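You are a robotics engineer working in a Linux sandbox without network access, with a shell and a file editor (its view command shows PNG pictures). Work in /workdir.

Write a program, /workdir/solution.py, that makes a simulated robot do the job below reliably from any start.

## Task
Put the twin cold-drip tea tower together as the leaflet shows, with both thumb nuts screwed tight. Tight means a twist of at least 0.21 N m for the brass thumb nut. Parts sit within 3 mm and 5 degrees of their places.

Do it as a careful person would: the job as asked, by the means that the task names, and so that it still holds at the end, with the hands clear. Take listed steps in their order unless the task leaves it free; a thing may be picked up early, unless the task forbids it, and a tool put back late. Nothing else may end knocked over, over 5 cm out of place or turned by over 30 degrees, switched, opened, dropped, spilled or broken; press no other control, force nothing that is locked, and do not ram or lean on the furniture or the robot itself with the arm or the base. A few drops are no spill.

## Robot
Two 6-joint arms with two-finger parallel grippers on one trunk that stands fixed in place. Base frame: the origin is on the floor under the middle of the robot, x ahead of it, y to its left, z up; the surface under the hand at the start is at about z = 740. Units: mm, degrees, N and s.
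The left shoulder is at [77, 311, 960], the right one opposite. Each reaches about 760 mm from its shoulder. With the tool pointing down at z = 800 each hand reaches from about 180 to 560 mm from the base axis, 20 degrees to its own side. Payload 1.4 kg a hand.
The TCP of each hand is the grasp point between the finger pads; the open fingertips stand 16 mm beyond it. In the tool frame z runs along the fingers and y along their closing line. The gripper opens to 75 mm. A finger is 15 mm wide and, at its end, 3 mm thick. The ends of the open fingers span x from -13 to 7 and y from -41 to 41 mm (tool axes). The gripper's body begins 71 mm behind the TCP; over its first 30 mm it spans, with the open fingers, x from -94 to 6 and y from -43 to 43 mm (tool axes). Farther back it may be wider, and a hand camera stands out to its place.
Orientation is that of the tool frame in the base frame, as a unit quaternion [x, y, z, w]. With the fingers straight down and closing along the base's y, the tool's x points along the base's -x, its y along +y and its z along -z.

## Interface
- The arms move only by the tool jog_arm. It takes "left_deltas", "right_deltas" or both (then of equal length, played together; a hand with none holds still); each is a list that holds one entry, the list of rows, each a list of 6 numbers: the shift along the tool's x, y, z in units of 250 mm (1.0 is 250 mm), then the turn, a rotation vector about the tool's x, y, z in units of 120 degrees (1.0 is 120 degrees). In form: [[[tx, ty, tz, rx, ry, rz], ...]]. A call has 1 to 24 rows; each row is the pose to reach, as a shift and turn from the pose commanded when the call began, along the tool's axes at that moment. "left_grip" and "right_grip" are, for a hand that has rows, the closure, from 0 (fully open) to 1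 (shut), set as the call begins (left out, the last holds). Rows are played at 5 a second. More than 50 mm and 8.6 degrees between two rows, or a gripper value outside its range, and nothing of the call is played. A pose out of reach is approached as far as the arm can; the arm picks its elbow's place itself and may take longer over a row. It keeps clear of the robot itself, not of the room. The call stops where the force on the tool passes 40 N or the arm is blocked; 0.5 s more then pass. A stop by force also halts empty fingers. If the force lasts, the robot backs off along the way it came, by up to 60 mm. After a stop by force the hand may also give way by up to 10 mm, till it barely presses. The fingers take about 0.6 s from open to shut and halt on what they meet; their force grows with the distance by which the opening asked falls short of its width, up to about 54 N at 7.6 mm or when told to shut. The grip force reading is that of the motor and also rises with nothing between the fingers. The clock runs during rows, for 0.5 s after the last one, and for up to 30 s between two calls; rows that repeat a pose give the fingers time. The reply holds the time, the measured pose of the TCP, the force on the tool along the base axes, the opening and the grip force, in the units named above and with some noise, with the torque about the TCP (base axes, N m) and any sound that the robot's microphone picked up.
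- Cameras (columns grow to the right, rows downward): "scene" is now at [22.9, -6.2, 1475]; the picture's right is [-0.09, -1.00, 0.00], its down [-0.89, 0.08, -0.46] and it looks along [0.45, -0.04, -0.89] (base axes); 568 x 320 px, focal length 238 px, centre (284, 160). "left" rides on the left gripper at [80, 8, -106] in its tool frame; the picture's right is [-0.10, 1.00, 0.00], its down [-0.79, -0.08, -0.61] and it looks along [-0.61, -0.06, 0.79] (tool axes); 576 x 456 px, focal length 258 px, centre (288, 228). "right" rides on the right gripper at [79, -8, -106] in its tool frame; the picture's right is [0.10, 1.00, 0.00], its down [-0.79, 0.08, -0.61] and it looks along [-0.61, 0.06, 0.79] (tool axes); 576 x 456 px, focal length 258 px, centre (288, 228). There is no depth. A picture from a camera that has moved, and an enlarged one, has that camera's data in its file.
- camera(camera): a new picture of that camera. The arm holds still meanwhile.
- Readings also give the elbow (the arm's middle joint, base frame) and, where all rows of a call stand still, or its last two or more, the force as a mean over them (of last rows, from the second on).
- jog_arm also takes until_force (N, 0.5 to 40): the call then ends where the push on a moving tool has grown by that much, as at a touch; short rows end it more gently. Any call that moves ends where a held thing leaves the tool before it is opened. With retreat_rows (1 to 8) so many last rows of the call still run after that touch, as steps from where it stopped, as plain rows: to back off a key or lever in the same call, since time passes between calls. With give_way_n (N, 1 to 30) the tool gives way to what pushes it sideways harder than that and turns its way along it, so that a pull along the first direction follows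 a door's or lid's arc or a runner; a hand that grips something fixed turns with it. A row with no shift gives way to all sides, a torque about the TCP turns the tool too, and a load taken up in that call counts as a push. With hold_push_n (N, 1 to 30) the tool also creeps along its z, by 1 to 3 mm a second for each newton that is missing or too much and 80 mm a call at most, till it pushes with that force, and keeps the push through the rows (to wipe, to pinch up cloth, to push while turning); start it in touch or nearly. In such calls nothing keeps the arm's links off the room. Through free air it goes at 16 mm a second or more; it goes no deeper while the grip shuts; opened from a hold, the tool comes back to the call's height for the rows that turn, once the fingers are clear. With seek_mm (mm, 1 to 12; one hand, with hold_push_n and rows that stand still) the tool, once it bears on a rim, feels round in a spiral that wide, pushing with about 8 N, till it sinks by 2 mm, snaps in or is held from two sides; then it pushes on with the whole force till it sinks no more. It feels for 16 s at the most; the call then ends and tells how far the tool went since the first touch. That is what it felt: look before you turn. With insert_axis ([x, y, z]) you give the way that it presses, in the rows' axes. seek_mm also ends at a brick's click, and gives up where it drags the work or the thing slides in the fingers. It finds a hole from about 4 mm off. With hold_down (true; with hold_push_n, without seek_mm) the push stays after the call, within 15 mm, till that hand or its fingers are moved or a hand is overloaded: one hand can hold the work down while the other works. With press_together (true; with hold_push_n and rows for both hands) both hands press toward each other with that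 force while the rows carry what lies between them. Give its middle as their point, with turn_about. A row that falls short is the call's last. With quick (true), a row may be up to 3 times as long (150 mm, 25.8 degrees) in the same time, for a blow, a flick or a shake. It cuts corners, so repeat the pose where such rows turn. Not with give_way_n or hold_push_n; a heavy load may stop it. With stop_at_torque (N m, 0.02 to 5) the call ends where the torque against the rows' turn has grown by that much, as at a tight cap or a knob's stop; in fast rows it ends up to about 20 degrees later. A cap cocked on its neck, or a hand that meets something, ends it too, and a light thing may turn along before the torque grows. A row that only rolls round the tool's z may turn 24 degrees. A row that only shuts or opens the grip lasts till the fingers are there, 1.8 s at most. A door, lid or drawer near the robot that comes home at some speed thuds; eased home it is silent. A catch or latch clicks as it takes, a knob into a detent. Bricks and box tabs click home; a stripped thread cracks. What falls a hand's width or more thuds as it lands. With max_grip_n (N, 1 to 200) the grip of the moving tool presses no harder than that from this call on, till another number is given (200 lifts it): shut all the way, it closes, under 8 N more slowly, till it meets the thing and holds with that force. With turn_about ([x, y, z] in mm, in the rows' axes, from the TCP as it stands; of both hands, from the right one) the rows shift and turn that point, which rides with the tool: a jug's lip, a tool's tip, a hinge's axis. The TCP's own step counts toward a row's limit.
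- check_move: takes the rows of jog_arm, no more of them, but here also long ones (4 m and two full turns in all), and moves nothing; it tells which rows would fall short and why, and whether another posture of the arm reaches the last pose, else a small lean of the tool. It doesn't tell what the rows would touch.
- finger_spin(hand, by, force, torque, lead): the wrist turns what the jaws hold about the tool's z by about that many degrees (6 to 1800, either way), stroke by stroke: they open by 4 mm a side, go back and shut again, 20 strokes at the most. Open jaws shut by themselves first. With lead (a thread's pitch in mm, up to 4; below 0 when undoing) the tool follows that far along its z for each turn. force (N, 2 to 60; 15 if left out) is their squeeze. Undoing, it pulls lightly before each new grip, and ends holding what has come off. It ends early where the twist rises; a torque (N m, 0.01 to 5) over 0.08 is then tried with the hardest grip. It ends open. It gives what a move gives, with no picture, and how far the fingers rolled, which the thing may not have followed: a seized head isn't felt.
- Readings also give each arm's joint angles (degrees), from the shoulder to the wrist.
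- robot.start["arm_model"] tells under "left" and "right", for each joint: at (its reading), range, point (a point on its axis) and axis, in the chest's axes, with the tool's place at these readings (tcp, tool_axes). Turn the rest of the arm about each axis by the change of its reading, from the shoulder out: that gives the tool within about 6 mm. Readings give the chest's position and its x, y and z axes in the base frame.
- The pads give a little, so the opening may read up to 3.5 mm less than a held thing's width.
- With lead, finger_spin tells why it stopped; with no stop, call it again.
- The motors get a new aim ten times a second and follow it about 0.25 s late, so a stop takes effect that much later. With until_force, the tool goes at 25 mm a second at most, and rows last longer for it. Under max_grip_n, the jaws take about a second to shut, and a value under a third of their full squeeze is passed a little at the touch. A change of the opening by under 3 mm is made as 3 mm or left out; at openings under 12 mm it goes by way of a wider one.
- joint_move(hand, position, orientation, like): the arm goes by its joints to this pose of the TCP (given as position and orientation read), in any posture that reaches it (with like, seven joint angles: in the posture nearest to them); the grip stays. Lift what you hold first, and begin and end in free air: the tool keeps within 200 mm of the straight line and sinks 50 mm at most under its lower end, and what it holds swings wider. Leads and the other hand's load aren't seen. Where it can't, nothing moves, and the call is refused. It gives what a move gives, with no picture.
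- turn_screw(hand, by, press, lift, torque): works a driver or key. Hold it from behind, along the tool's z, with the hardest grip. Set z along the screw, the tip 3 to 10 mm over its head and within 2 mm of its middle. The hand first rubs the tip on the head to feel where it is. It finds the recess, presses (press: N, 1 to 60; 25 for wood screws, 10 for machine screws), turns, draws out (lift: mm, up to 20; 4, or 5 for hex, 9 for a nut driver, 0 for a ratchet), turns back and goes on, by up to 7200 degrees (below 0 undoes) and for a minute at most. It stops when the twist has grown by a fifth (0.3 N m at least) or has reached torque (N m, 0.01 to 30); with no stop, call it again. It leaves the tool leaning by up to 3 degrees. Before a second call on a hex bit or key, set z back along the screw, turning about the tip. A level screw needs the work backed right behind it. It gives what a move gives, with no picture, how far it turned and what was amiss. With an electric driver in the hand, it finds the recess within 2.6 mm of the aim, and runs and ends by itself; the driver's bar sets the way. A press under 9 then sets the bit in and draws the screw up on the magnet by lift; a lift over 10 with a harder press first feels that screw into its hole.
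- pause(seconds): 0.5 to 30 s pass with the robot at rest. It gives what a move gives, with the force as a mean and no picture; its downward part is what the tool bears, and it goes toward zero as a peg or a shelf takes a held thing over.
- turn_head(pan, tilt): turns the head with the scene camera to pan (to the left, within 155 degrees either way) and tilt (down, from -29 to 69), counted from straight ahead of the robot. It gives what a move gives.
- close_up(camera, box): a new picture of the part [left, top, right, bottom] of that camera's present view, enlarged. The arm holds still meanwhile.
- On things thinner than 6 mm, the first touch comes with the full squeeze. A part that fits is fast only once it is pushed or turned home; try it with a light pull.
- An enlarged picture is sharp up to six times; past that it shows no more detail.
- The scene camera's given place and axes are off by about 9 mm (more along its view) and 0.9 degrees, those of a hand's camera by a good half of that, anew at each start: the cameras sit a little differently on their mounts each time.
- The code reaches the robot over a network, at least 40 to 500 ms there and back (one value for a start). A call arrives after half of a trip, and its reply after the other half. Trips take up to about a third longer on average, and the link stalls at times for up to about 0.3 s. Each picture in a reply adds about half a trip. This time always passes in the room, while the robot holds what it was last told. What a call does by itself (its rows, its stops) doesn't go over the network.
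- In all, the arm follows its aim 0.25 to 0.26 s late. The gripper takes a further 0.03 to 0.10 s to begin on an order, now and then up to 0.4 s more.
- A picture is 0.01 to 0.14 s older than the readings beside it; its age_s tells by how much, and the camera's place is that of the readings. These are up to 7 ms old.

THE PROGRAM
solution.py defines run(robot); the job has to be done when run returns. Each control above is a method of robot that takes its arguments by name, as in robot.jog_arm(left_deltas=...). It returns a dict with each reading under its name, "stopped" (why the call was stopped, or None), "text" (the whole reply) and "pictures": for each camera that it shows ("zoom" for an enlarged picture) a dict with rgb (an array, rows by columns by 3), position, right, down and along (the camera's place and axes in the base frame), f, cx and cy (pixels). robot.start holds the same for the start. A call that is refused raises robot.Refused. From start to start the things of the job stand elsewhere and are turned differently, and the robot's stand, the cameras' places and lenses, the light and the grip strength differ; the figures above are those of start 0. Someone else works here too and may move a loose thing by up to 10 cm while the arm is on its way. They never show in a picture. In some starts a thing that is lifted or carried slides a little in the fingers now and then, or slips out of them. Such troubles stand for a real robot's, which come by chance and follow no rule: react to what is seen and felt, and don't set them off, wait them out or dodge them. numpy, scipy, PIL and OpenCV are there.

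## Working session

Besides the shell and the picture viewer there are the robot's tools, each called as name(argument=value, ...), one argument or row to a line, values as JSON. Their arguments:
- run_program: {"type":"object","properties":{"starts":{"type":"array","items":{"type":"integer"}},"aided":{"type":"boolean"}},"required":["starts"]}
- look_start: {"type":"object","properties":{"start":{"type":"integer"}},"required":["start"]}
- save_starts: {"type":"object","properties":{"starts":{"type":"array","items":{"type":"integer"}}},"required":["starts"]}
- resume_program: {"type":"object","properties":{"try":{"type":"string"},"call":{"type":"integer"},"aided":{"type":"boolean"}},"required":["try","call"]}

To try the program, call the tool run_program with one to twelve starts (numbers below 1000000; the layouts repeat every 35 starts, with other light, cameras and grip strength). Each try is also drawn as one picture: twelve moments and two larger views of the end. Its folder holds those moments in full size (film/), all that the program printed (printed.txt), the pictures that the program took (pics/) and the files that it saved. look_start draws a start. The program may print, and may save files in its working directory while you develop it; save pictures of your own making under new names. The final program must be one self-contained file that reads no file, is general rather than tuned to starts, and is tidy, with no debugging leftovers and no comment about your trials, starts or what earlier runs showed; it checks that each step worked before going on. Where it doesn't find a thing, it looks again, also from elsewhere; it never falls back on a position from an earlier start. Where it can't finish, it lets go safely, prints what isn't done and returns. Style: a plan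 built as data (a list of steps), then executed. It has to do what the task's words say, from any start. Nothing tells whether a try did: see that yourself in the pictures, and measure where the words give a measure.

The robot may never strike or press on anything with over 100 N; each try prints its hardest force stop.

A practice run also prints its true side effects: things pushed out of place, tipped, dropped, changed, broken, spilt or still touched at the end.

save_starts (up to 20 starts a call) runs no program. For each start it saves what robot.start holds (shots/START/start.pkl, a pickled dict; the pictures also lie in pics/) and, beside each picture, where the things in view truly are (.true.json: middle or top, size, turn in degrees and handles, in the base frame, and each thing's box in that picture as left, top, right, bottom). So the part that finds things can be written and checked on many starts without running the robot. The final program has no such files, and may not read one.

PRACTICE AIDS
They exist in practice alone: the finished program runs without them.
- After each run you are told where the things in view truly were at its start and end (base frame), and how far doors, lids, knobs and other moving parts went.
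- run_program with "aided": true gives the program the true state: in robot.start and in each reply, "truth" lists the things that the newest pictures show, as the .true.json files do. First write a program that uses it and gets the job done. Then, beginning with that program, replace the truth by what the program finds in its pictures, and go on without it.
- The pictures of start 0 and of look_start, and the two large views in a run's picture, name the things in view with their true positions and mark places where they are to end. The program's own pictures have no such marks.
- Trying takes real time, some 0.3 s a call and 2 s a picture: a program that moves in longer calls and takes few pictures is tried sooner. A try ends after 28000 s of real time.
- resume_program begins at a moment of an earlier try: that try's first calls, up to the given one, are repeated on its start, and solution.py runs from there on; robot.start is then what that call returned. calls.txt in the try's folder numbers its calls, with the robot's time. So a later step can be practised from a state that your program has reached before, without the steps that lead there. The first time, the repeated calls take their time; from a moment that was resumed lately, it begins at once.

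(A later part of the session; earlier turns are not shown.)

```bash
cd /workdir; cat src/10_geometry.py src/20_shapes.py src/30_fitting.py
```

```text
"""Builds the twin cold-drip tea tower.

The program calibrates its cameras and arms against the things on the table, then works through
PLAN. Every part is found by fitting its outline to pictures, fetched along collision-checked
paths, seated while the cameras watch it, and checked before the next step begins.
Lengths are in mm; poses are 4 x 4 matrices in the base frame.
"""
import functools
import itertools
from typing import NamedTuple

import cv2
import numpy as np
from scipy.sparse.csgraph import dijkstra
from scipy.spatial import ConvexHull
from scipy.spatial.transform import Rotation

# ---------------------------------------------------------------------------- poses

DEG = np.pi / 180
UP = np.array([0.0, 0.0, 1.0])
TABLE = 740.0


def pose(turn=np.eye(3), at=(0, 0, 0)):
    matrix = np.zeros(np.broadcast_shapes(np.shape(turn)[:-2], np.shape(at)[:-1]) + (4, 4))
    matrix[..., :3, :3], matrix[..., :3, 3], matrix[..., 3, 3] = turn, at, 1
    return matrix


def shift(x, y, z):
    return pose(at=(x, y, z))


def rotation(vector):
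    return cv2.Rodrigues(np.asarray(vector, float))[0]


def spin(axis, angle):
    matrix, a, b = np.zeros(np.shape(angle) + (4, 4)), (axis + 1) % 3, (axis + 2) % 3
    matrix[..., axis, axis] = matrix[..., 3, 3] = 1
    matrix[..., a, a] = matrix[..., b, b] = np.cos(angle)
    matrix[..., b, a], matrix[..., a, b] = np.sin(angle), -np.sin(angle)
    return matrix


def inverse(T):
    back = np.swapaxes(T[..., :3, :3], -1, -2)
    return pose(back, -(back @ T[..., :3, 3:])[..., 0])


def nudge(twist):
    return pose(rotation(twist[3:]), twist[:3])


def twist_of(T):
    return np.r_[T[:3, 3], Rotation.from_matrix(T[:3, :3]).as_rotvec()]


def apply(T, points):
    return np.asarray(points, float) @ np.swapaxes(T[..., :3, :3], -1, -2) + (T[:3, 3] if T.ndim == 2 else T[..., None, :3, 3])


def moved(T, offset):
    return pose(T[..., :3, :3], T[..., :3, 3] + offset)


def blend(A, B, share):
    turn = twist_of(inverse(A) @ B)[3:] * share
    return pose(A[:3, :3] @ rotation(turn), A[:3, 3] + (B[:3, 3] - A[:3, 3]) * share)


def unit(v):
    return v / np.maximum(np.linalg.norm(v, axis=-1, keepdims=True), 1e-9)


def angle_between(a, b):
    return np.arccos(np.clip(unit(a) @ unit(b), -1, 1))


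def turn_onto(a, b):
    """The shortest rotation that takes direction a to direction b."""
    return rotation(unit(np.cross(a, b)) * angle_between(a, b))


def heading(T):
    return np.arctan2(T[1, 0], T[0, 0])


def skew(v):
    return np.array([[0, -v[2], v[1]], [v[2], 0, -v[0]], [-v[1], v[0], 0]])


def spread(shifts, turns):
    """Standard deviations of a pose (mm, degrees) as a matrix that maps unit noise to a twist."""
    sigma = np.r_[np.broadcast_to(shifts, 3), np.broadcast_to(turns, 3) * DEG]
    return np.diag(sigma)[:, sigma > 0]


# ---------------------------------------------------------------------------- shapes

FACES = 14


def padded(planes):
    return np.vstack([planes, np.repeat(planes[-1:], FACES - len(planes), 0)])


class Shape:
    """Visible edges (circles, sides of cones, straight lines) and convex solids of a rigid thing."""

    def __init__(self):
        self.rings, self.walls, self.lines = np.zeros((0, 4)), np.zeros((0, 6)), np.zeros((0, 2, 3))
        self.planes, self.corners, self.see_through = np.zeros((0, FACES, 4)), [], 0.6

    def ring(self, radius, z, at=(0, 0)):
        self.rings = np.vstack([self.rings, [*at, z, radius]])
        return self

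    def line(self, a, b):
        self.lines = np.vstack([self.lines, [[a, b]]])
        return self

    def solid(self, planes, corners):
        self.planes = np.vstack([self.planes, [padded(planes)]])
        self.corners.append(np.array(corners, float))
        return self

    def lathe(self, outline, rings=(), at=(0, 0)):
        """A turned body; outline and rings are (radius, height) pairs."""
        around = np.arange(12) * np.pi / 6
        c, s = np.cos(around), np.sin(around)
        for (r0, z0), (r1, z1) in zip(outline, outline[1:]):
            if z1 > z0:
                self.walls = np.vstack([self.walls, [*at, z0, r0, z1, r1]])
                slope = (r1 - r0) / (z1 - z0)
                sides = np.c_[c, s, -slope + 0 * c, slope * z0 - 0.98 * r0 - c * at[0] - s * at[1]]
                corners = [np.c_[at[0] + r * c, at[1] + r * s, z + 0 * c] for r, z in ((r0, z0), (r1, z1))]
                self.solid(np.vstack([sides / np.hypot(1, slope), [[0, 0, -1, z0], [0, 0, 1, -z1]]]), np.vstack(corners))
        for radius, z in rings:
            self.ring(radius, z, at)
        return self

    def lined(self, radius, low, high, wall):
        """Adds the inner face of a transparent wall."""
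        self.walls, self.see_through = np.vstack([self.walls, [0, 0, low, radius - wall, high, radius - wall]]), wall + 0.6
        return self.ring(radius - wall, high)

    def join(self, shape, T):
        """Adds another shape that stands upright at a pose."""
        x, y, z = apply(T, shape.centre()) - shape.centre()
        for ring in shape.rings:
            self.rings = np.vstack([self.rings, [*apply(T, ring[:3]), ring[3]]])
        for wall in shape.walls:
            self.walls = np.vstack([self.walls, wall + (x, y, z, 0, z, 0)])
        self.lines = np.vstack([self.lines, apply(T, shape.lines)])
        self.planes = np.vstack([self.planes, grown(shape.planes_at(T), self.see_through - shape.see_through)])
        self.corners += [apply(T, corners) for corners in shape.corners]
        return self

    def hull(self, corners):
        return self.solid(np.unique(ConvexHull(corners).equations.round(4), axis=0), corners)

    def box(self, xs, ys, zs, edges=True):
        corners = np.array(list(itertools.product(xs, ys, zs)), float)
        for a, b in itertools.combinations(corners, 2):
            if edges and (a != b).sum() == 1:
                self.line(a, b)
        return self.hull(corners)

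    @functools.cache
    def centre(self):
        corners = np.vstack(self.corners)
        return (corners.min(0) + corners.max(0)) / 2

    @functools.cache
    def core(self):
        """Points well inside the bulkiest solid."""
        corners = max(self.corners, key=lambda c: ConvexHull(c).volume)
        shares = np.random.default_rng(0).dirichlet(np.full(len(corners), 2 / len(corners)), 30)
        return 0.9 * shares @ corners + 0.1 * corners.mean(0)

    @functools.cache
    def skin(self, step):
        """Points about a step apart on the surface."""
        points = list(self.corners)
        for corners in self.corners:
            for triangle in corners[ConvexHull(corners).simplices]:
                n = int(2 * np.linalg.norm(np.ptp(triangle, axis=0)) / step) + 1
                i, j = np.tril_indices(n + 1)
                points.append(np.c_[n - i, j, i - j] @ triangle / n)
        points = np.vstack(points)
        free, kept = np.ones(len(points), bool), []
        while free.any():
            kept.append(points[free.argmax()])
            free &= np.linalg.norm(points - kept[-1], axis=1) > 0.8 * step
        return np.array(kept)

    def planes_at(self, T):
        return self.planes @ inverse(T)

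    def contour(self, eye, step):
        """Points about a step apart on the edges as seen from eye, their tangents and edge numbers."""
        points, tangents = [], []
        segments = list(self.lines)
        for x, y, z0, r0, z1, r1 in self.walls:
            radius_at_eye = r0 + (r1 - r0) * (eye[2] - z0) / (z1 - z0)
            cosine = radius_at_eye / max(np.hypot(eye[0] - x, eye[1] - y), 1e-6)
            if abs(cosine) < 0.97:
                for a in np.arctan2(eye[1] - y, eye[0] - x) + np.arccos(cosine) * np.array([-1, 1]):
                    segments.append(np.array([[x + r * np.cos(a), y + r * np.sin(a), z] for r, z in ((r0, z0), (r1, z1))]))
        for a, b in segments:
            count = int(min(np.linalg.norm(b - a) / step, 40))
            points.append(a + (b - a) * ((np.arange(count) + 1) / (count + 1))[:, None])
            tangents.append(np.tile(unit(b - a), (count, 1)))
        for x, y, z, radius in self.rings:
            a = np.linspace(0, 2 * np.pi, int(np.clip(2 * np.pi * radius / step, 8, 48)), endpoint=False)
            points.append(np.c_[x + radius * np.cos(a), y + radius * np.sin(a), z + 0 * a])
            tangents.append(np.c_[-np.sin(a), np.cos(a), 0 * a])
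        edges = np.repeat(np.arange(len(points)), [len(p) for p in points])
        return np.vstack(points), np.vstack(tangents), edges


def hidden(points, eye, planes):
    """Which points lie behind one of the convex solids, seen from eye."""
    if not len(planes) or not len(points):
        return np.zeros(len(points), bool)
    at_eye = (planes[..., :3] @ eye + planes[..., 3]).astype(np.float32)
    at_point = (planes[..., :3] @ points.T + planes[..., 3:]).astype(np.float32)
    near = ~((at_eye > 0) & (at_point.min(2) > 0)).any(1)
    at_eye, at_point = at_eye[near][..., None], at_point[near]
    rise = at_eye - at_point
    crossing = -at_point / np.where(np.abs(rise) < 1e-6, 1e-6, rise)
    enters = np.where(rise <= -1e-6, crossing, 0).max(1)
    leaves = np.where(rise > -1e-6, crossing, 1).min(1)
    return (np.maximum(enters, 0) < np.minimum(leaves, 1)).any(0)


def grown(planes, margin):
    return planes - np.array([0, 0, 0, margin])


ROD_X, SEAT_X, SLAB, ROD_TOP = 112.0, 45.0, 22.0, 264.0
SIDES = (-1, 1)


def base_shape():
    shape = Shape().box((-135, 135), (-55, 55), (0, SLAB))
    for side in SIDES:
        shape.lathe([(3.95, SLAB), (3.95, 160), (3.95, 240), (3.7, 262), (3.1, ROD_TOP)], [(3.0, ROD_TOP)], (side * ROD_X, 0))
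        shape.ring(25.6, SLAB, (side * SEAT_X, 0))
    return shape


def shelf_shape():
    shape = Shape().box((-130, 130), (-28, 28), (0, 12))
    for side, z in itertools.product(SIDES, (0, 12)):
        shape.ring(4.8, z, (side * ROD_X, 0)).ring(12, z, (side * SEAT_X, 0))
    return shape


def vessel_shape(radius, height, wall):
    outline = [(7.8, 0), (10.9, 5), (10.9, 20), (radius - 1.8, 20), (radius, 22), (radius, height)]
    return Shape().lathe(outline, [(7.8, 0), (radius - 1.8, 20), (radius, height)]).lined(radius, 26, height, wall)


def leaflet_shape():
    corners = [(-212, 2, 3), (212, 2, 3), (212, 155, 265), (-212, 155, 265)]
    shape = Shape().hull(np.array(corners + [(-212, 175, 0), (212, 175, 0)], float))
    for k in range(4):
        shape.line(corners[k - 1], corners[k])
    return shape


SHAPES = {
    "base": base_shape(),
    "shelf": shelf_shape(),
    "spacer": Shape().lathe([(11.92, 0), (11.92, 100)], [(11.92, 0), (11.92, 100), (5.9, 0), (5.9, 100)]),
    "flask": Shape().lathe([(25.2, 0), (29, 9), (29, 50), (20, 70), (21, 79)], [(25.2, 0), (21, 79), (17.9, 79)]),
    "chamber": vessel_shape(23, 72, 3),
    "tank": vessel_shape(28, 92, 2),
    "filter": Shape().lathe([(18.5, 1.4), (18.5, 5), (2, 5), (2, 52), (6.45, 52), (6.45, 66.5), (5, 68)],
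                            [(18.5, 1.4), (18.5, 5), (6.45, 52), (5, 68)]),
    "lid": Shape().lathe([(24.5, 0), (24.5, 6.5), (28.5, 6.5), (28.5, 19)], [(28.5, 6.5), (28.5, 19), (5.4, 19)]),
    "nut": Shape().lathe([(14.7, 0), (14.7, 16)], [(14.7, 0), (14.7, 16), (4.1, 0), (4.1, 16)]),
    "needle": Shape().lathe([(2, 0), (2, 77), (8.8, 77), (8.8, 93), (7.3, 95)], [(8.8, 77), (7.3, 95)]),
    "caddy": Shape().box((-125, 125), (-25, 85), (0, 8)).box((-125, 125), (35, 85), (8, 80)),
    "rack": Shape().box((-148, 148), (-35, 35), (0, 28)),
    "leaflet": leaflet_shape(),
}
# The things that are not round, and the headings in degrees at which they are looked for.
BULKY = {"base": (0, 180), "shelf": (0, 180), "rack": (0, 180), "caddy": (-180, 0), "leaflet": (-130, -50)}


class Thing:
    """Something at a pose. Once it belongs to the tower, its seat is its proper pose on the base."""

    def __init__(self, shape, T, kind=None):
        self.shape, self.T, self.kind, self.seat = shape, T, kind, None

    def planes(self):
        return self.shape.planes_at(self.T)

    def corners(self):
        return apply(self.T, np.vstack(self.shape.corners))

    def centre(self):
        return apply(self.T, self.shape.centre())


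def standing(T):
    return T[2, 2] > np.cos(12 * DEG)


def planes_of(things):
    return np.vstack([np.zeros((0, FACES, 4))] + [thing.planes() for thing in things])


# ---------------------------------------------------------------------------- fitting outlines to pictures

class View:
    """A picture with its lens, and the solids of the robot that hide things in it."""

    def __init__(self, rgb, f, centre, blockers=np.zeros((0, FACES, 4))):
        self.rgb, self.f, self.centre, self.blockers = rgb, f, np.array(centre) - 0.5, blockers
        self.size = np.array(rgb.shape[1::-1])
        self.forget()
        self.grain = max(0.35, np.median(np.linalg.norm(np.diff(self.smooth()[::3], axis=1), axis=2)))

    def forget(self):
        self._smooth, self._lines = None, {}

    def smooth(self):
        if self._smooth is None:
            self._smooth = cv2.GaussianBlur(self.rgb.astype(np.float32), (0, 0), 0.6)
        return self._smooth

    def line_field(self, blur):
        """Direction of the edge at each pixel as a doubled angle, with a length that tends to 1 on clear edges."""
        if 0 not in self._lines:
            image = cv2.GaussianBlur(self.smooth(), (0, 0), 0.6)
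            gx, gy = (cv2.Sobel(image, -1, *d, scale=1 / 8) for d in ((1, 0), (0, 1)))
            xx, yy, xy = (np.einsum("ijk,ijk->ij", a, b) for a, b in ((gx, gx), (gy, gy), (gx, gy)))
            self._lines[0] = np.dstack([xx - yy, 2 * xy]) / (xx + yy + np.float32(1.2 * self.grain) ** 2)[..., None]
        if blur not in self._lines:
            self._lines[blur] = cv2.GaussianBlur(self._lines[0], (0, 0), blur) * np.float32(np.hypot(1, blur / 1.5))
        return self._lines[blur]

    def project(self, local):
        return local[..., :2] / np.maximum(local[..., 2:], 1) * self.f + self.centre

    def inside(self, pixels, border=3):
        return ((pixels >= border) & (pixels <= self.size - 1 - border)).all(-1)

    def visible(self, camera, local, solids):
        """Which points, given in the camera's frame, are in the picture with nothing before them."""
        keep = self.inside(self.project(local)) & (local[:, 2] > 18)
        keep[keep] = ~hidden(local[keep], np.zeros(3), np.vstack([solids @ camera, self.blockers]))
        return keep

    def outline(self, camera, shape, T, others, spacing=5):
        """The visible points of a shape's edges, their normals in the picture, their edge numbers, and pixels per mm."""
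        relative = inverse(camera) @ T
        scale = self.f / np.linalg.norm(apply(relative, shape.centre()))
        points, tangents, edges = shape.contour(inverse(relative)[:3, 3], spacing / scale)
        local = apply(relative, points)
        along = self.project(apply(relative, points + 0.1 * tangents)) - self.project(local)
        keep = self.visible(camera, local, np.vstack([grown(shape.planes_at(T), -shape.see_through), grown(others, -0.6)]))
        keep &= np.linalg.norm(along, axis=1) * np.abs(local[:, 2]) > 0.015 * self.f
        return points[keep], unit(along[keep])[:, ::-1] * (1, -1), edges[keep], scale

    def tints(self, pixels):
        """Logarithms of red and of blue over green."""
        x, y = np.moveaxis(np.clip(pixels + 0.5, 0, self.size - 1).astype(np.int32), -1, 0)
        logs = np.log(self.smooth()[y, x] + 4)
        return logs[..., ::2] - logs[..., 1:2]

    def table_tint(self, pixels):
        tints = self.tints(pixels)
        return np.median(tints[np.abs(tints - np.median(tints, 0)).max(1) < 0.3], 0)

    def match(self, pixels, normals, blur=0):
        """How well edges run through the pixels; the last axes are samples and coordinates."""
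        field = self.line_field(blur).reshape(-1, 2)
        x = np.clip(pixels[..., 0] + 0.5, 0, self.size[0] - 1).astype(np.int32)
        y = np.clip(pixels[..., 1] + 0.5, 0, self.size[1] - 1).astype(np.int32)
        doubled = np.c_[normals[:, 0] ** 2 - normals[:, 1] ** 2, 2 * normals[:, 0] * normals[:, 1]].astype(np.float32)
        found = np.take(field, y * self.size[0] + x, axis=0)
        return found.reshape(*found.shape[:-2], -1) @ doubled.ravel() / len(normals)

    def edge_offsets(self, pixels, normals, reach):
        """Distance along each normal to the nearest clear edge, and how clear that edge is (0 to 1)."""
        steps = np.arange(-np.ceil(reach) - 1.5, np.ceil(reach) + 1.6, 0.5)
        along = np.c_[-normals[:, 1], normals[:, 0]]
        grid = pixels[:, None] + steps[:, None] * normals[:, None]
        colours = sum(cv2.remap(self.smooth(), (grid + k * along[:, None]).astype(np.float32), None,
                                cv2.INTER_LINEAR, borderMode=cv2.BORDER_REPLICATE) for k in (-2, -1, 0, 1, 2)) / 5
        slope = np.linalg.norm(colours[:, 3:] - colours[:, :-3], axis=2) / 1.5
        slope = (slope[:, 1:] + slope[:, :-1]) / 2
        steps = steps[2:-2]
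        left, middle, right = slope[:, :-2], slope[:, 1:-1], slope[:, 2:]
        clear = middle ** 2 / (middle ** 2 + (2 * self.grain) ** 2)
        merit = np.where((middle >= left) & (middle > right),
                         clear * middle ** 0.3 * np.exp(-0.5 * (steps[1:-1] / (0.6 * reach)) ** 2), 0)
        best = np.arange(len(pixels)), merit.argmax(1)
        bend = np.minimum(left[best] - 2 * middle[best] + right[best], -1e-6)
        offsets = steps[1:-1][best[1]] + np.clip(0.25 * (left[best] - right[best]) / bend, -0.25, 0.25)
        return offsets, np.where(merit[best] > 0, clear[best], 0)


class Node:
    """A pose: its parent's, then a fixed step, then a twist made of the unknowns in columns."""

    def __init__(self, parent, step, columns=None, basis=None):
        self.parent, self.step, self.columns, self.basis = parent, step, columns, basis


def under(parent, node):
    """The same chain of steps and unknowns, hung from another node."""
    return parent if node is None else Node(under(parent, node.parent), node.step, node.columns, node.basis)


class Sighting:
    """One shape in one picture, and what its edges say about the pose between them."""

    def __init__(self, view, camera, node, shape, others, slack):
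        self.view, self.camera, self.node, self.shape, self.others, self.slack = view, camera, node, shape, others, slack
        self.points, self.quality, self.count, self.used = None, 0.0, 0, False


class Adjustment:
    """Least-squares estimate of linked poses from outlines in pictures. All unknowns have unit priors."""

    def __init__(self):
        self.x, self.sightings, self.cache = np.zeros(0), [], {}
        self.random = np.random.default_rng(0)

    def unknowns(self, count):
        self.x, self.cache = np.r_[self.x, np.zeros(count)], {}
        return np.arange(len(self.x) - count, len(self.x))

    def node(self, step, basis=None, parent=None):
        return Node(parent, step, None if basis is None else self.unknowns(basis.shape[1]), basis)

    def evaluate(self, node):
        """The node's pose, and the derivative of its twist about the base origin by the unknowns."""
        if node is None:
            return np.eye(4), np.zeros((6, len(self.x)))
        if node not in self.cache:
            T, slope = self.evaluate(node.parent)
            T = T @ node.step
            if node.basis is not None:
                before, T, slope = T[:3, :3], T @ nudge(node.basis @ self.x[node.columns]), slope.copy()
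                turns = (before + T[:3, :3]) / 2 @ node.basis[3:]
                slope[:, node.columns] += np.vstack([before @ node.basis[:3] + skew(T[:3, 3]) @ turns, turns])
            self.cache[node] = T, slope
        return self.cache[node]

    def pose(self, node):
        return self.evaluate(node)[0]

    def relative_slope(self, s):
        return self.evaluate(s.node)[1] - self.evaluate(s.camera)[1]

    def project(self, s):
        """Pixels of the sighting's points and their derivatives by a twist about the base origin."""
        camera, world = self.pose(s.camera), apply(self.pose(s.node), s.points)
        local = apply(inverse(camera), world)
        depth = np.maximum(local[:, 2:], 1)
        by_point = np.stack([camera[:3, k] - camera[:3, 2] * local[:, k:k + 1] / depth for k in (0, 1)], 1)
        by_point *= (s.view.f / depth)[..., None]
        return s.view.project(local), np.concatenate([by_point, np.cross(world[:, None], by_point)], 2)

    def sample(self, s):
        s.points, s.normals, s.edges, s.scale = s.view.outline(self.pose(s.camera), s.shape, self.pose(s.node), s.others)
        s.count = len(s.points)
        return s.count >= 12

    def measure(self, s, reach):
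        s.used = self.sample(s)
        s.quality = 0.0
        if s.used:
            pixels = self.project(s)[0]
            offsets, s.clear = s.view.edge_offsets(pixels, s.normals, reach)
            s.targets = pixels + offsets[:, None] * s.normals
            s.tolerance = np.hypot(0.35 * reach, s.slack * s.scale)
            s.quality = np.mean(s.clear * np.exp(-0.5 * offsets ** 2 / (0.8 ** 2 + (2 * s.slack * s.scale) ** 2)))

    def normal_equations(self):
        matrix, vector = np.eye(len(self.x)), -self.x
        for s in self.sightings:
            if s.used:
                pixels, slopes = self.project(s)
                misses, rows = ((s.targets - pixels) * s.normals).sum(1), np.einsum("ij,ijk->ik", s.normals, slopes)
                trust = s.clear ** 2 / (1 + (misses / s.tolerance) ** 2) ** 2
                shared = (0.2 ** 2 + (s.slack * s.scale) ** 2) * np.bincount(s.edges, trust)[s.edges]
                weighted = rows.T * (trust / (0.4 ** 2 + shared))
                relative = self.relative_slope(s)
                matrix += relative.T @ (weighted @ rows) @ relative
                vector = vector + relative.T @ (weighted @ misses)
        return matrix, vector

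    def solve(self, rounds=2):
        for _ in range(rounds):
            self.x, self.cache = self.x + np.linalg.solve(*self.normal_equations()), {}

    def covariance(self):
        return np.linalg.inv(self.normal_equations()[0])

    def doubt(self, node, point=(0, 0, 0), against=None):
        """Standard deviation in mm of a point on the node along its worst direction."""
        T, slope = self.evaluate(node)
        slope = slope - self.evaluate(against)[1]
        rows = slope[:3] - skew(apply(T, point)) @ slope[3:]
        return np.sqrt(np.linalg.eigvalsh(rows @ self.covariance() @ rows.T)[-1])

    def search(self, s, again=True):
        """Moves the estimate to where the outline best meets the edges, within what is not yet known."""
        if not self.sample(s):
            return
        covariance, relative = self.covariance(), self.relative_slope(s)
        pick = slice(None, None, max(1, s.count // 120))
        pixels, slopes = (a[pick] for a in self.project(s))
        flat = slopes.reshape(-1, 6)
        metric = np.linalg.cholesky(flat.T @ flat / len(pixels) + 1e-9 * np.eye(6)).T @ relative
        variances, axes = np.linalg.eigh(metric @ covariance @ metric.T)
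        sigmas = np.sqrt(np.maximum(variances, 1e-9))
        if sigmas[-1] < 0.6:
            return
        modes = covariance @ metric.T @ axes / sigmas
        shifts = (flat @ relative @ modes).astype(np.float32)
        trials = self.random.normal(size=(int(np.clip(40 * sigmas[-1] * sigmas[-2], 150, 2500)), 6)) * 1.3
        trials[0] = 0
        for blur in [b for b in (5, 2.5, 1.2) if b < 0.5 * sigmas[-1]] + [0, 0, 0]:
            places = pixels.astype(np.float32) + (trials.astype(np.float32) @ shifts.T).reshape(len(trials), -1, 2)
            best = trials[np.argsort(0.004 * (trials ** 2).sum(1) - s.view.match(places, s.normals[pick], blur))[:12]]
            scatter = np.minimum(0.7, max(0.5, 0.6 * blur) / sigmas)
            trials = np.vstack([best, np.repeat(best, 25, 0) + self.random.normal(size=(300, 6)) * scatter])
        self.x, self.cache = self.x + modes @ best[0], {}
        if again and np.linalg.norm(best[0] * sigmas) > 12:
            self.search(s, False)

    def see(self, view, camera, node, shape, others=np.zeros((0, FACES, 4)), slack=0.15, least=0.3):
        """Adds a sighting and updates the estimate; takes it back if the outline is not in the picture."""
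        s = Sighting(view, camera, node, shape, others, slack)
        before = self.x.copy()
        self.search(s)
        self.sightings.append(s)
        for reach in (3, 2):
            self.measure(s, reach)
            self.solve()
        self.measure(s, 2)
        if s.quality < least:
            self.sightings.pop()
            s.used, self.x, self.cache = False, before, {}
        return s

    def polish(self, rounds=2):
        for _ in range(rounds):
            for s in self.sightings:
                self.measure(s, 2)
            self.solve()
```

```bash
cd /workdir; cat src/40_arm.py src/50_rig.py
```

```text
# ---------------------------------------------------------------------------- the arms

LIMITS = np.array([[-148, -88, 24, -88, 6, -118], [173, 118, 175, 88, 174, 118]]) * DEG
AXES = (2, 1, 1, 1, 2, 0)
STRAIGHT = np.array([0, 0, 90, 0, 90, 0]) * DEG
FLANGE = shift(166.3, 0, -44) @ spin(1, 90 * DEG)
MASSES = np.array([0, 1.47, 0.98, 0.47, 0.4, 0.7])
MASS_CENTRES = np.array([(0, 0, 0), (0, 0, 132), (122, 0, 54), (55, 0, 0), (35, 0, 0), (80, 0, 0)])
FLEX = np.array([0, 0.04, 0.08, 0.2, 0.5, 0]) * DEG
SLOP = np.array([0, 0.05, 0, 0.08, 0.05, 0]) * DEG
STIFFNESS = np.array([80, 80, 80, 10, 10, 10.0])
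PLAY = np.array([0.115, 0, 0, 0, 0, 0]) * DEG


class Linkage:
    """Kinematics of one arm as its motors count, and the calibrated way from there to the true pose."""

    def __init__(self, side):
        self.links = pose(at=[(60, 300 * side, 960), (20, 0, 0), (0, 0, 264), (245, 0, 60), (74, 0, 0), (0, 0, 0)])
        self.side, self.signs = side, np.array([-side, 1, 1, 1, side, -side])
        self.trunk, self.offsets, self.flex = np.eye(4), np.zeros(6), FLEX.copy()

    def steps(self, q):
        angles = (q - STRAIGHT) * self.signs
        return [self.links[j] @ spin(AXES[j], angles[..., j]) for j in range(6)]

    def frames(self, q):
        """Poses of the six links and the tool."""
        return np.stack(list(itertools.accumulate(self.steps(q) + [FLANGE], np.matmul)), -3)

    def forward(self, q):
        return self.frames(q)[..., 6, :, :]

    def backward(self, T):
        """Joint angles for tool poses; not a number where a pose is out of reach."""
        wrist = (T @ inverse(FLANGE))
        x, y, z = np.moveaxis(wrist[..., :3, 3] - self.links[0, :3, 3], -1, 0)
        azimuth = np.arctan2(y, x)
        M = spin(2, -azimuth) @ wrist
        pitch = np.arctan2(-M[..., 2, 0], M[..., 0, 0])
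        yaw, roll = np.arcsin(np.clip(M[..., 1, 0], -1, 1)), np.arctan2(-M[..., 1, 2], M[..., 1, 1])
        out, up = np.hypot(x, y) - 20 - 74 * np.cos(pitch), z + 74 * np.sin(pitch)
        upper, fore, span = 264, np.hypot(245, 60), np.hypot(out, up)
        with np.errstate(invalid="ignore", divide="ignore"):
            shoulder = np.arctan2(out, up) - np.arccos((upper ** 2 + span ** 2 - fore ** 2) / (2 * upper * span))
            elbow = np.pi + np.arctan2(60, 245) - np.arccos((upper ** 2 + fore ** 2 - span ** 2) / (2 * upper * fore))
        return np.stack([-self.side * azimuth, shoulder, elbow, pitch - shoulder - elbow + np.pi / 2,
                         np.pi / 2 + self.side * yaw, -self.side * roll], -1)

    def weight_torques(self, q):
        frames = self.frames(q)[..., :6, :3, :]
        centres = (frames @ np.c_[MASS_CENTRES, np.ones(6)][..., None])[..., 0]
        beyond = np.triu(np.ones((6, 6))) * MASSES
        levers = beyond @ centres - beyond.sum(1)[:, None] * frames[..., 3]
        axes = (frames[..., :3] @ np.eye(3)[list(AXES)][..., None])[..., 0] * self.signs[:, None]
        return (axes * np.cross(levers, -9.81e-3 * UP)).sum(-1)

    def strain(self, q, force, moment=(0, 0, 0)):
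        """How far the joints have to be aimed beyond their angles for the tool to exert a force and a moment (N m)."""
        frames = self.frames(q)
        axes = (frames[..., :6, :3, :3] @ np.eye(3)[list(AXES)][..., None])[..., 0] * self.signs[:, None]
        levers = (frames[..., 6:, :3, 3] - frames[..., :6, :3, 3]) / 1000
        return (axes * (np.cross(levers, force) + moment)).sum(-1) / STIFFNESS

    def true_angles(self, q, drift=0):
        torques = self.weight_torques(q)
        return q + self.offsets + self.flex * torques + SLOP * np.tanh(torques / 0.05) - PLAY * drift

    def true_frames(self, q, drift=0):
        return self.trunk @ self.frames(self.true_angles(q, drift))

    def angles_for(self, T):
        """The motor angles that bring the tool truly to these poses."""
        wanted = self.backward(inverse(self.trunk) @ T)
        return 2 * wanted - self.offsets - self.true_angles(wanted - self.offsets)


def leeway(q):
    """Degrees to the nearest joint limit; less where the wrist comes close to the shoulder's upright axis."""
    upper, fore, last = np.moveaxis(np.cumsum(q[..., 1:4], -1), -1, 0)
    out = 20 + 264 * np.sin(upper) + 245 * np.sin(fore) - 60 * np.cos(fore) + 74 * np.sin(last)
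    return np.nan_to_num(np.minimum(np.minimum(q - LIMITS[0], LIMITS[1] - q).min(-1) / DEG, (out - 70) / 3), nan=-99)


def finger_shape(side):
    """A finger in the tool frame with the gripper shut. Sections are (z, least x, most x, thickness)."""
    sections = [(16, -9, 6, 3), (-10, -24, 5, 7), (-36, -53, 5, 16), (-54, -94, 5, 25), (-68, -94, 5, 25)]
    shape = Shape()
    for pair in zip(sections, sections[1:]):
        shape.hull(np.array([(x, side * y, z) for z, x0, x1, thick in pair for x in (x0, x1) for y in (0, thick)], float))
    return shape


def hand_shape(side):
    """The gripper's body and motor, the camera's stalk and the camera."""
    shape = Shape().box((-94, 6), (-43, 43), (-90, -68)).box((-92, -16), (-29, 29), (-165, -90))
    shape.box((-16, 72), (-12, 12), (-130, -118))
    return shape.hull(np.array([(x, side * y, z) for x, z in ((80, -104), (99, -124), (84, -138), (64, -118)) for y in (-12, 22)], float))


LINK_SHAPES = {
    1: Shape().box((-40, 40), (-45, 45), (-30, 300)),
    2: Shape().box((-35, 270), (-42, 42), (20, 98)),
    3: Shape().box((-30, 105), (-35, 35), (-35, 75)),
    4: Shape().box((-35, 40), (-32, 32), (-32, 32)),
}
DECK = Thing(Shape().box((-200, 166), (-402, 402), (850, 892)), np.eye(4))
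POSTS = Thing(Shape().box((-40, 40), (-40, 40), (890, 1440)).box((10, 110), (250, 350), (890, 1000))
              .box((10, 110), (-350, -250), (890, 1000)), np.eye(4))


# ---------------------------------------------------------------------------- hands and cameras

FULL_WIDTH = 75.0
PARKED = np.array([-100, -10, 105, 80, 90, 0]) * DEG
ROW_SHIFT, ROW_TURN = 44.0, 7.8 * DEG
LAG = np.array([0.2, 0.3, 0.4, 0.45, 0.15, 0.25]) * DEG


class Trouble(Exception):
    """Something did not work as meant."""


class Blocked(Trouble):
    """A move was stopped."""


def camera_pose(picture):
    u, _, v = np.linalg.svd(np.transpose([picture["right"], picture["down"], picture["along"]]))
    return pose(u @ v, picture["position"])


class Hand(Linkage):
    """One arm: what its motors read, what they were last told, and what it holds."""

    def __init__(self, name, start):
        super().__init__(1 if name == "left" else -1)
        self.name, self.q, self.aim, self.drift, self.held, self.grip = name, None, None, 0, None, None
        self.note(start)
        self.aim, self.bias, self.in_step = self.q, np.zeros(6), False
        self.lens, self.eye_error = start["pictures"][name], np.eye(4)
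        self.mount = inverse(self.forward(self.q)) @ camera_pose(self.lens)
        self.body, self.fingers = hand_shape(self.side), [finger_shape(side) for side in SIDES]
        self.finger_skins = [finger.skin(8) for finger in self.fingers]
        self.skins = [(link, shape.skin(32), 14) for link, shape in LINK_SHAPES.items()] + [(6, self.body.skin(15), 4)]

    def note(self, reply):
        T = pose(Rotation.from_quat(reply[self.name + "_orientation"]).as_matrix(), reply[self.name + "_position"])
        q = self.backward(T)
        if np.isnan(q).any():
            q = np.delete(reply[self.name + "_joint angles"], 2) * DEG
        if self.q is not None and abs(q[0] - self.q[0]) > 0.06 * DEG:
            self.drift = np.sign(self.aim[0] - q[0])
        self.q, self.width = q, reply[self.name + "_width"]

    def tool(self):
        return self.true_frames(self.q, self.drift)[6]

    def wanted(self):
        """The pose that the arm was last meant to take; its aim lies beyond that by the bias."""
        return self.true_frames(self.aim - self.bias)[6]

    def eye(self):
        return self.tool() @ self.mount @ self.eye_error

    def parts(self):
        frames = self.true_frames(self.q, self.drift)
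        return ([Thing(shape, frames[link]) for link, shape in LINK_SHAPES.items()] + [Thing(self.body, frames[6])]
                + [Thing(finger, frames[6] @ shift(0, side * self.width / 2, 0)) for side, finger in zip(SIDES, self.fingers)])

    def load(self):
        return apply(self.grip, self.held.shape.skin(12)) if self.held else None

    def points(self, q, width, load=None):
        """Points on the arm's surface at each posture, and the extra room that each is to be given."""
        frames = self.true_frames(q).astype(np.float32)
        skins = self.skins + [(6, skin + (0, side * width / 2, 0), 0) for side, skin in zip(SIDES, self.finger_skins)]
        if load is not None:
            skins = skins + [(6, load, 0)]
        points = np.concatenate([apply(frames[:, link], skin).astype(np.float32) for link, skin, _ in skins], 1)
        return points, np.concatenate([np.full(len(skin), room, np.float32) for _, skin, room in skins])


def clearance(points, extra, things, enough, floor=-np.inf):
    """For each set of points, its least distance from the things and the floor, up to what is enough."""
    gaps = np.minimum(points[..., 2] - floor - extra, enough)
    flat, flat_gaps, flat_extra = points.reshape(-1, 3), gaps.reshape(-1), np.tile(extra, len(points))
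    x, y, z = np.ascontiguousarray(flat.T)
    for thing in things:
        corners = thing.corners()
        low, high = corners.min(0) - enough - 14, corners.max(0) + enough + 14
        near = np.flatnonzero((z < high[2]) & (y > low[1]) & (y < high[1]) & (x > low[0]) & (x < high[0]))
        if len(near):
            planes, local = thing.planes().astype(np.float32), flat[near].T
            depth = np.min([(solid[:, :3] @ local + solid[:, 3:]).max(0) for solid in planes], 0)
            flat_gaps[near] = np.minimum(flat_gaps[near], depth - flat_extra[near])
    return gaps.min(1)


class Rig:
    """The robot's controls, in calibrated terms, and the things known to be around it."""

    def __init__(self, robot):
        self.robot, self.things, self.fences, self.base, self.random = robot, [], [], None, np.random.default_rng(0)
        self.hands = [Hand(name, robot.start) for name in ("left", "right")]
        self.head_lens, self.head_error = robot.start["pictures"]["scene"], np.eye(4)

    def call(self, control, **arguments):
        try:
            reply = getattr(self.robot, control)(**arguments)
        except self.robot.Refused as refusal:
            raise Trouble(f"{control} was refused: {refusal}") from None
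        if "left_position" in reply:
            for hand in self.hands:
                hand.note(reply)
                if hand.held:
                    hand.held.T = hand.tool() @ hand.grip
        return reply

    def play(self, hand, postures, opening=None, **options):
        """Plays one row for each posture. The opening, in mm, is set as the first row begins."""
        if np.isnan(postures).any():
            raise Trouble(f"a move is out of the {hand.name} arm's reach")
        if not hand.in_step:
            self.catch_up(hand)
        for first in range(0, len(postures), 24):
            part = np.array(postures[first:first + 24])
            steps = inverse(hand.forward(hand.aim)) @ hand.forward(part)
            rows = np.c_[steps[:, :3, 3] / 250, Rotation.from_matrix(steps[:, :3, :3]).as_rotvec() / (120 * DEG)]
            if opening is not None:
                options[hand.name + "_grip"] = float(np.clip(1 - opening / FULL_WIDTH, 0, 1))
            before, hand.aim = hand.aim, part[-1]
            try:
                reply = self.call("jog_arm", **{hand.name + "_deltas": [rows.tolist()]}, **options)
            except Trouble:
                hand.aim = before
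                raise
            if reply["stopped"] or "out of reach" in reply["text"] or np.abs(hand.aim - hand.q).max() > 12 * DEG:
                hand.aim, hand.in_step = hand.q, False
                raise Blocked(reply["stopped"] or f"the {hand.name} arm fell short")
        return reply

    def catch_up(self, hand):
        """Makes the arm's present pose its aim, which is unknown at the start and after a stop."""
        T = hand.forward(hand.q)
        hand.aim, hand.bias = hand.q, np.zeros(6)
        self.call("joint_move", hand=hand.name, position=T[:3, 3].tolist(),
                  orientation=Rotation.from_matrix(T[:3, :3]).as_quat().tolist(), like=np.insert(hand.q / DEG, 2, 0).tolist())
        hand.in_step = True

    def rows_along(self, hand, way):
        """Postures for rows that follow a dense way and ease off at both of its ends."""
        poses = hand.forward(way)
        steps = inverse(poses[:-1]) @ poses[1:]
        effort = np.maximum(np.linalg.norm(steps[:, :3, 3], axis=1) / ROW_SHIFT,
                            Rotation.from_matrix(steps[:, :3, :3]).magnitude() / ROW_TURN)
        effort = np.r_[0, np.cumsum(np.maximum(effort, np.abs(np.diff(way, axis=0)).max(1) / (12 * DEG)) + 1e-9)]
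        count = int(effort[-1]) + 3
        speeds = np.minimum(1, 0.35 * np.minimum(np.arange(count) + 1, count - np.arange(count)))
        marks = np.cumsum(speeds) / speeds.sum() * effort[-1]
        return np.transpose([np.interp(marks, effort, angles) for angles in way.T])

    def swing(self, hand, corners, opening=None):
        """Moves through the postures, straight in joint angles."""
        corners = [hand.aim] + list(corners)
        legs = [self.rows_along(hand, np.linspace(a, b, 30)) for a, b in zip(corners, corners[1:])]
        return self.play(hand, np.vstack(legs), opening)

    def other(self, hand):
        return self.hands[hand is self.hands[0]]

    def holder(self, thing):
        return next((hand for hand in self.hands if hand.held is thing), None)

    def tower(self):
        return [thing for thing in self.things if thing.seat is not None]

    def obstacles(self, hand):
        return [thing for thing in self.things if thing is not hand.held] + self.fences + self.other(hand).parts()

    def room(self, hand, q, width, obstacles, load=None, enough=30):
        """Clearance at each posture; far below zero beyond the joints' range. Gaps to the arm's own body count double."""
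        gaps, good = np.full(len(q), -99.0), np.flatnonzero(leeway(q) > 0)
        upper_arm, wrist = Thing(LINK_SHAPES[1], np.eye(4)), len(hand.skins[0][1]) + len(hand.skins[1][1])
        for first in range(0, len(good), 200):
            chunk = good[first:first + 200]
            points, extra = hand.points(q[chunk], width, load)
            from_shoulder = apply(inverse(hand.true_frames(q[chunk])[:, 1]).astype(np.float32), points[:, wrist:])
            gaps[chunk] = np.min([clearance(points, extra, obstacles, enough, TABLE),
                                  2 * clearance(points[:, wrist:], extra[wrist:], [DECK, POSTS], enough / 2),
                                  2 * clearance(from_shoulder, extra[wrist:], [upper_arm], enough / 2)], 0)
        return gaps

    def route(self, hand, goal, width, margin=30):
        """Postures that lead to the goal with room to spare; near a tight end less room will do."""
        obstacles, load = self.obstacles(hand), hand.load()
        ends = np.clip([hand.aim, goal], LIMITS[0] + 1e-3, LIMITS[1] - 1e-3)
        end_rooms, end_places = self.room(hand, ends, width, obstacles, load, margin), hand.forward(ends)[:, :3, 3]

        def free(a, b):
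            way = np.linspace(a, b, int(np.abs(b - a).max() / (2 * DEG)) + 3)
            away = np.linalg.norm(hand.forward(way)[:, None, :3, 3] - end_places, axis=2)
            needed = np.minimum((end_rooms - 2 + 0.25 * np.maximum(away - 20, 0)).min(1), margin - 1)
            return all((self.room(hand, way[k::4], width, obstacles, load, margin) >= needed[k::4]).all() for k in (2, 0, 1, 3))

        if free(*ends):
            return [goal]
        tools = hand.true_frames(ends)[:, 6]
        offsets = [[0, 0, up] - back * T[:3, 2] for T in tools for up in (0, 50, 110, 180, 260) for back in (0, 50, 110)]
        vias = np.vstack([hand.angles_for(moved(np.repeat(tools, 15, 0), offsets)),
                          ends.mean(0) + self.random.normal(size=(150, 6)) * (np.abs(ends[1] - ends[0]) / 2 + 25 * DEG), [PARKED]])
        nodes = np.vstack([ends, vias[self.room(hand, vias, width, obstacles, load, margin) >= min(margin - 1, end_rooms.min())]])
        lengths = np.abs((nodes[:, None] - nodes) * (1.3, 1.3, 1, 0.8, 0.7, 0.6)).max(2) + 0.25
        lengths[0, 1] = lengths[1, 0] = np.inf
        proven = set()
        for _ in range(250):
            before = dijkstra(lengths, indices=1, return_predecessors=True)[1]
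            if before[0] < 0:
                break
            chain = [0]
            while chain[-1] != 1:
                chain.append(before[chain[-1]])
            for a, b in zip(chain, chain[1:]):
                if (a, b) not in proven and not free(nodes[a], nodes[b]):
                    lengths[a, b] = lengths[b, a] = np.inf
                    break
                proven.add((a, b))
            else:
                return list(nodes[chain[1:-1]]) + [goal]
        if margin > 12:
            return self.route(hand, goal, width, margin / 2)
        raise Trouble(f"no free way for the {hand.name} arm")

    def travel(self, hand, goal, opening=None, margin=30):
        if np.abs(goal - hand.aim).max() > 0.1 * DEG or opening is not None:
            self.swing(hand, self.route(hand, goal, max(hand.width, opening or 0), margin), opening)
            hand.bias = np.zeros(6)

    def glide(self, hand, T, pace=10, **options):
        """Moves the tool straight to a pose by about the pace, in mm, for each row."""
        start = hand.wanted()
        twist = twist_of(inverse(start) @ T)
        count = int(max(np.linalg.norm(twist[:3]) / pace, np.linalg.norm(twist[3:]) / (0.3 * pace * DEG))) + 1
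        way = hand.angles_for(np.array([blend(start, T, share) for share in np.r_[1:count + 1, count] / count]))
        if leeway(way).min() < -1:
            raise Trouble(f"a straight move is out of the {hand.name} arm's reach")
        return self.play(hand, way + hand.bias, **options)

    def settle(self, hand, T, back, tolerance, points=((0, 0, 0),), tries=6):
        """Comes up to a pose from behind, again and again, till friction lets the tool's points stop close enough."""
        goal = hand.angles_for(T)
        away = hand.angles_for(moved(T, 14 * back)) - goal
        if not hand.bias.any():
            hand.bias = -LAG * np.sign(away)
        away = np.sign(away) * np.maximum(np.abs(away), 1.2 * DEG)
        for attempt in range(tries):
            self.play(hand, goal + hand.bias + np.outer([0.7, 1, 1, 0.75, 0.5, 0.3, 0.13, 0, 0], away))
            misses = apply(hand.tool(), points) - apply(T, points)
            miss = np.linalg.norm(misses - 0.7 * np.outer(misses @ back, back), axis=1).max()
            if miss < tolerance * (1 + 0.15 * attempt):
                break
            hand.bias = hand.bias + (0.55 if attempt else 0.8) * np.clip(goal - hand.q, -DEG, DEG)
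        return miss

    def set_opening(self, hand, opening, **options):
        self.play(hand, [hand.aim], opening, **options)

    def turn_head(self, pan, tilt):
        self.call("turn_head", pan=pan, tilt=tilt)
        self.head_lens = self.call("camera", camera="scene")["pictures"]["scene"]

    def eye(self, hand):
        """Pose of a hand's camera, or of the head's for no hand."""
        return hand.eye() if hand else camera_pose(self.head_lens) @ self.head_error

    def pixels(self, hand, points):
        lens, local = hand.lens if hand else self.head_lens, apply(inverse(self.eye(hand)), points)
        return local[:, :2] / np.maximum(local[:, 2:], 1) * lens["f"] + (lens["cx"], lens["cy"])

    def snap(self, hand, box):
        return self.call("close_up", camera=hand.name if hand else "scene", box=[int(v) for v in box])["pictures"]["zoom"]

    def look(self, hand, points=None, border=8):
        """A view from a hand's camera or the head's, enlarged so that the points fill it."""
        size = np.array((hand.lens if hand else self.head_lens)["rgb"].shape[1::-1])
        pixels = np.array([(0, 0), size]) if points is None else np.clip(self.pixels(hand, points), 0, size)
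        span = size * np.clip(((np.ptp(pixels, axis=0) + 2 * border) / size).max(), 1 / 6, 1)
        low = np.clip((pixels.min(0) + pixels.max(0) - span) / 2, 0, size - span)
        picture = self.snap(hand, np.r_[low, low + span].round())
        return self.view(hand, picture["rgb"], picture["f"], (picture["cx"], picture["cy"]), camera_pose(picture))

    def view(self, hand, rgb, f, centre, given, turn=np.eye(4)):
        parts = [DECK] + [part for h in self.hands for part in h.parts()]
        blockers = grown(planes_of(parts), 2 if hand else 4) @ self.eye(hand) @ turn
        view = View(rgb, f, centre, blockers[blockers[..., 3].max(1) > 0])
        view.hand, view.given, view.turn, view.stances = hand, given, turn, {h: (tuple(h.q), h.drift) for h in self.hands}
        return view


class Fit(Adjustment):
    """An adjustment whose cameras ride on the robot, before or after its calibration."""

    def __init__(self, rig, reach=2.0, calibrated=True, base_reach=0.25):
        super().__init__()
        self.rig, self.reach, self.tools, self.cameras, self.arms, self.anchors = rig, reach, {}, {}, {}, {}
        self.base_reach, self.jitter = base_reach, (0.12 if calibrated else 0.06) * DEG
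        self.head = self.node(np.eye(4), spread(0.6, 0.05) if calibrated else spread((7, 7, 11), 0.8))
        for hand in rig.hands:
            root = self.node(hand.trunk @ hand.links[0], spread(0.3, 0.02) if calibrated else spread((12, 4, 4), (0.3, 0.7, 0)))
            eye = self.node(hand.eye_error, spread(0.35, 0.05) if calibrated else spread(2.8, 0.45))
            joints = np.full(6, 0.04) if calibrated else np.array([1.0, 0.4, 0.8, 2.8, 1.5, 1.9])
            self.arms[hand] = root, eye, self.unknowns(6), self.unknowns(6), joints * DEG, FLEX * (0 if calibrated else 0.3)

    def tool(self, hand, view):
        key = hand, view.stances[hand]
        if key not in self.tools:
            root, _, offsets, flexes, offset_sigmas, flex_sigmas = self.arms[hand]
            q, noise = np.array(key[1][0]), self.unknowns(6)
            node, torques = Node(root, inverse(hand.links[0])), hand.weight_torques(q)
            for j, step in enumerate(hand.steps(hand.true_angles(q, key[1][1]))):
                basis = np.outer(np.eye(6)[3 + AXES[j]] * hand.signs[j], [offset_sigmas[j], flex_sigmas[j] * torques[j], self.jitter])
                node = Node(node, step, np.array([offsets[j], flexes[j], noise[j]]), basis)
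            self.tools[key] = Node(node, FLANGE)
        return self.tools[key]

    def camera(self, view):
        if view not in self.cameras:
            if view.hand:
                mount = Node(self.tool(view.hand, view), inverse(view.hand.forward(np.array(view.stances[view.hand][0]))) @ view.given)
                node = under(mount, self.arms[view.hand][1])
            else:
                node = Node(None, view.given @ self.rig.head_error, self.head.columns, self.head.basis)
            self.cameras[view] = Node(node, view.turn)
        return self.cameras[view]

    def anchor(self, thing):
        """The node of a thing, with the freedom that its situation leaves it. A held thing's is in the tool frame."""
        if thing not in self.anchors:
            reach, holder, parent, T = self.reach, self.rig.holder(thing), None, thing.T
            about = pose(spin(2, heading(T))[:3, :3], thing.centre())
            if holder:
                about, T, doubts = np.eye(4), holder.grip, spread((reach, 0.7, reach), (0.25 * reach, 1.2 * reach, 0.25 * reach))
            elif thing is self.rig.base:
                doubts = spread((self.base_reach, self.base_reach, 0), (0, 0, self.base_reach / 3))
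            elif thing.seat is not None:
                parent, T = self.anchor(self.rig.base), inverse(self.rig.base.T) @ T
                about, doubts = T, spread(reach / 3, reach / (10 if thing.kind == "shelf" else 3))
            elif thing.kind == "shelf":
                doubts = spread((reach, reach, min(reach, 5)), (min(reach, 5), min(reach / 2, 3), reach / 2))
            elif thing.kind in BULKY:
                doubts = spread((reach, reach, 0), (0, 0, reach / 2))
            elif standing(T):
                doubts = spread((reach, reach, min(reach, 3) if thing.kind in ("tank", "chamber") else 0.5), (0.7, 0.7, 0))
            else:
                doubts = spread((reach, reach, min(reach, 2.5)), 1.5 * reach)
            self.anchors[thing] = Node(self.node(about, doubts, parent), inverse(about) @ T)
        return self.anchors[thing]

    def place(self, thing, view):
        holder = self.rig.holder(thing)
        return under(self.tool(holder, view), self.anchor(thing)) if holder else self.anchor(thing)

    def spot(self, view, thing, **options):
        others = planes_of(t for t in self.rig.things if t is not thing)
        return self.see(view, self.camera(view), self.place(thing, view), thing.shape, others, **options)

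    def spot_tower(self, view, without=(), **options):
        """Fits all that is built so far as one shape."""
        shape, built = Shape(), [thing for thing in self.rig.tower() if thing not in without]
        for thing in built:
            shape.join(thing.shape, inverse(self.rig.base.T) @ thing.T)
        others = planes_of(t for t in self.rig.things if t not in built)
        return self.see(view, self.camera(view), self.anchor(self.rig.base), shape, others, slack=0.25, **options)

    def commit(self):
        """Makes the estimate what is known of the things."""
        if self.rig.base in self.anchors:
            change = self.pose(self.anchors[self.rig.base]) @ inverse(self.rig.base.T)
            for thing in self.rig.tower():
                thing.T = change @ thing.T
        for thing, node in self.anchors.items():
            holder, thing.T = self.rig.holder(thing), self.pose(node)
            if holder:
                holder.grip, thing.T = thing.T, holder.tool() @ thing.T

    def adopt(self):
        """Makes the estimate the robot's calibration."""
        self.rig.head_error = self.rig.head_error @ self.pose(self.head)
        for hand, (root, eye, offsets, flexes, offset_sigmas, flex_sigmas) in self.arms.items():
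            hand.trunk, hand.eye_error = self.pose(root) @ inverse(hand.links[0]), self.pose(eye)
            hand.offsets, hand.flex = hand.offsets + offset_sigmas * self.x[offsets], hand.flex + flex_sigmas * self.x[flexes]
```

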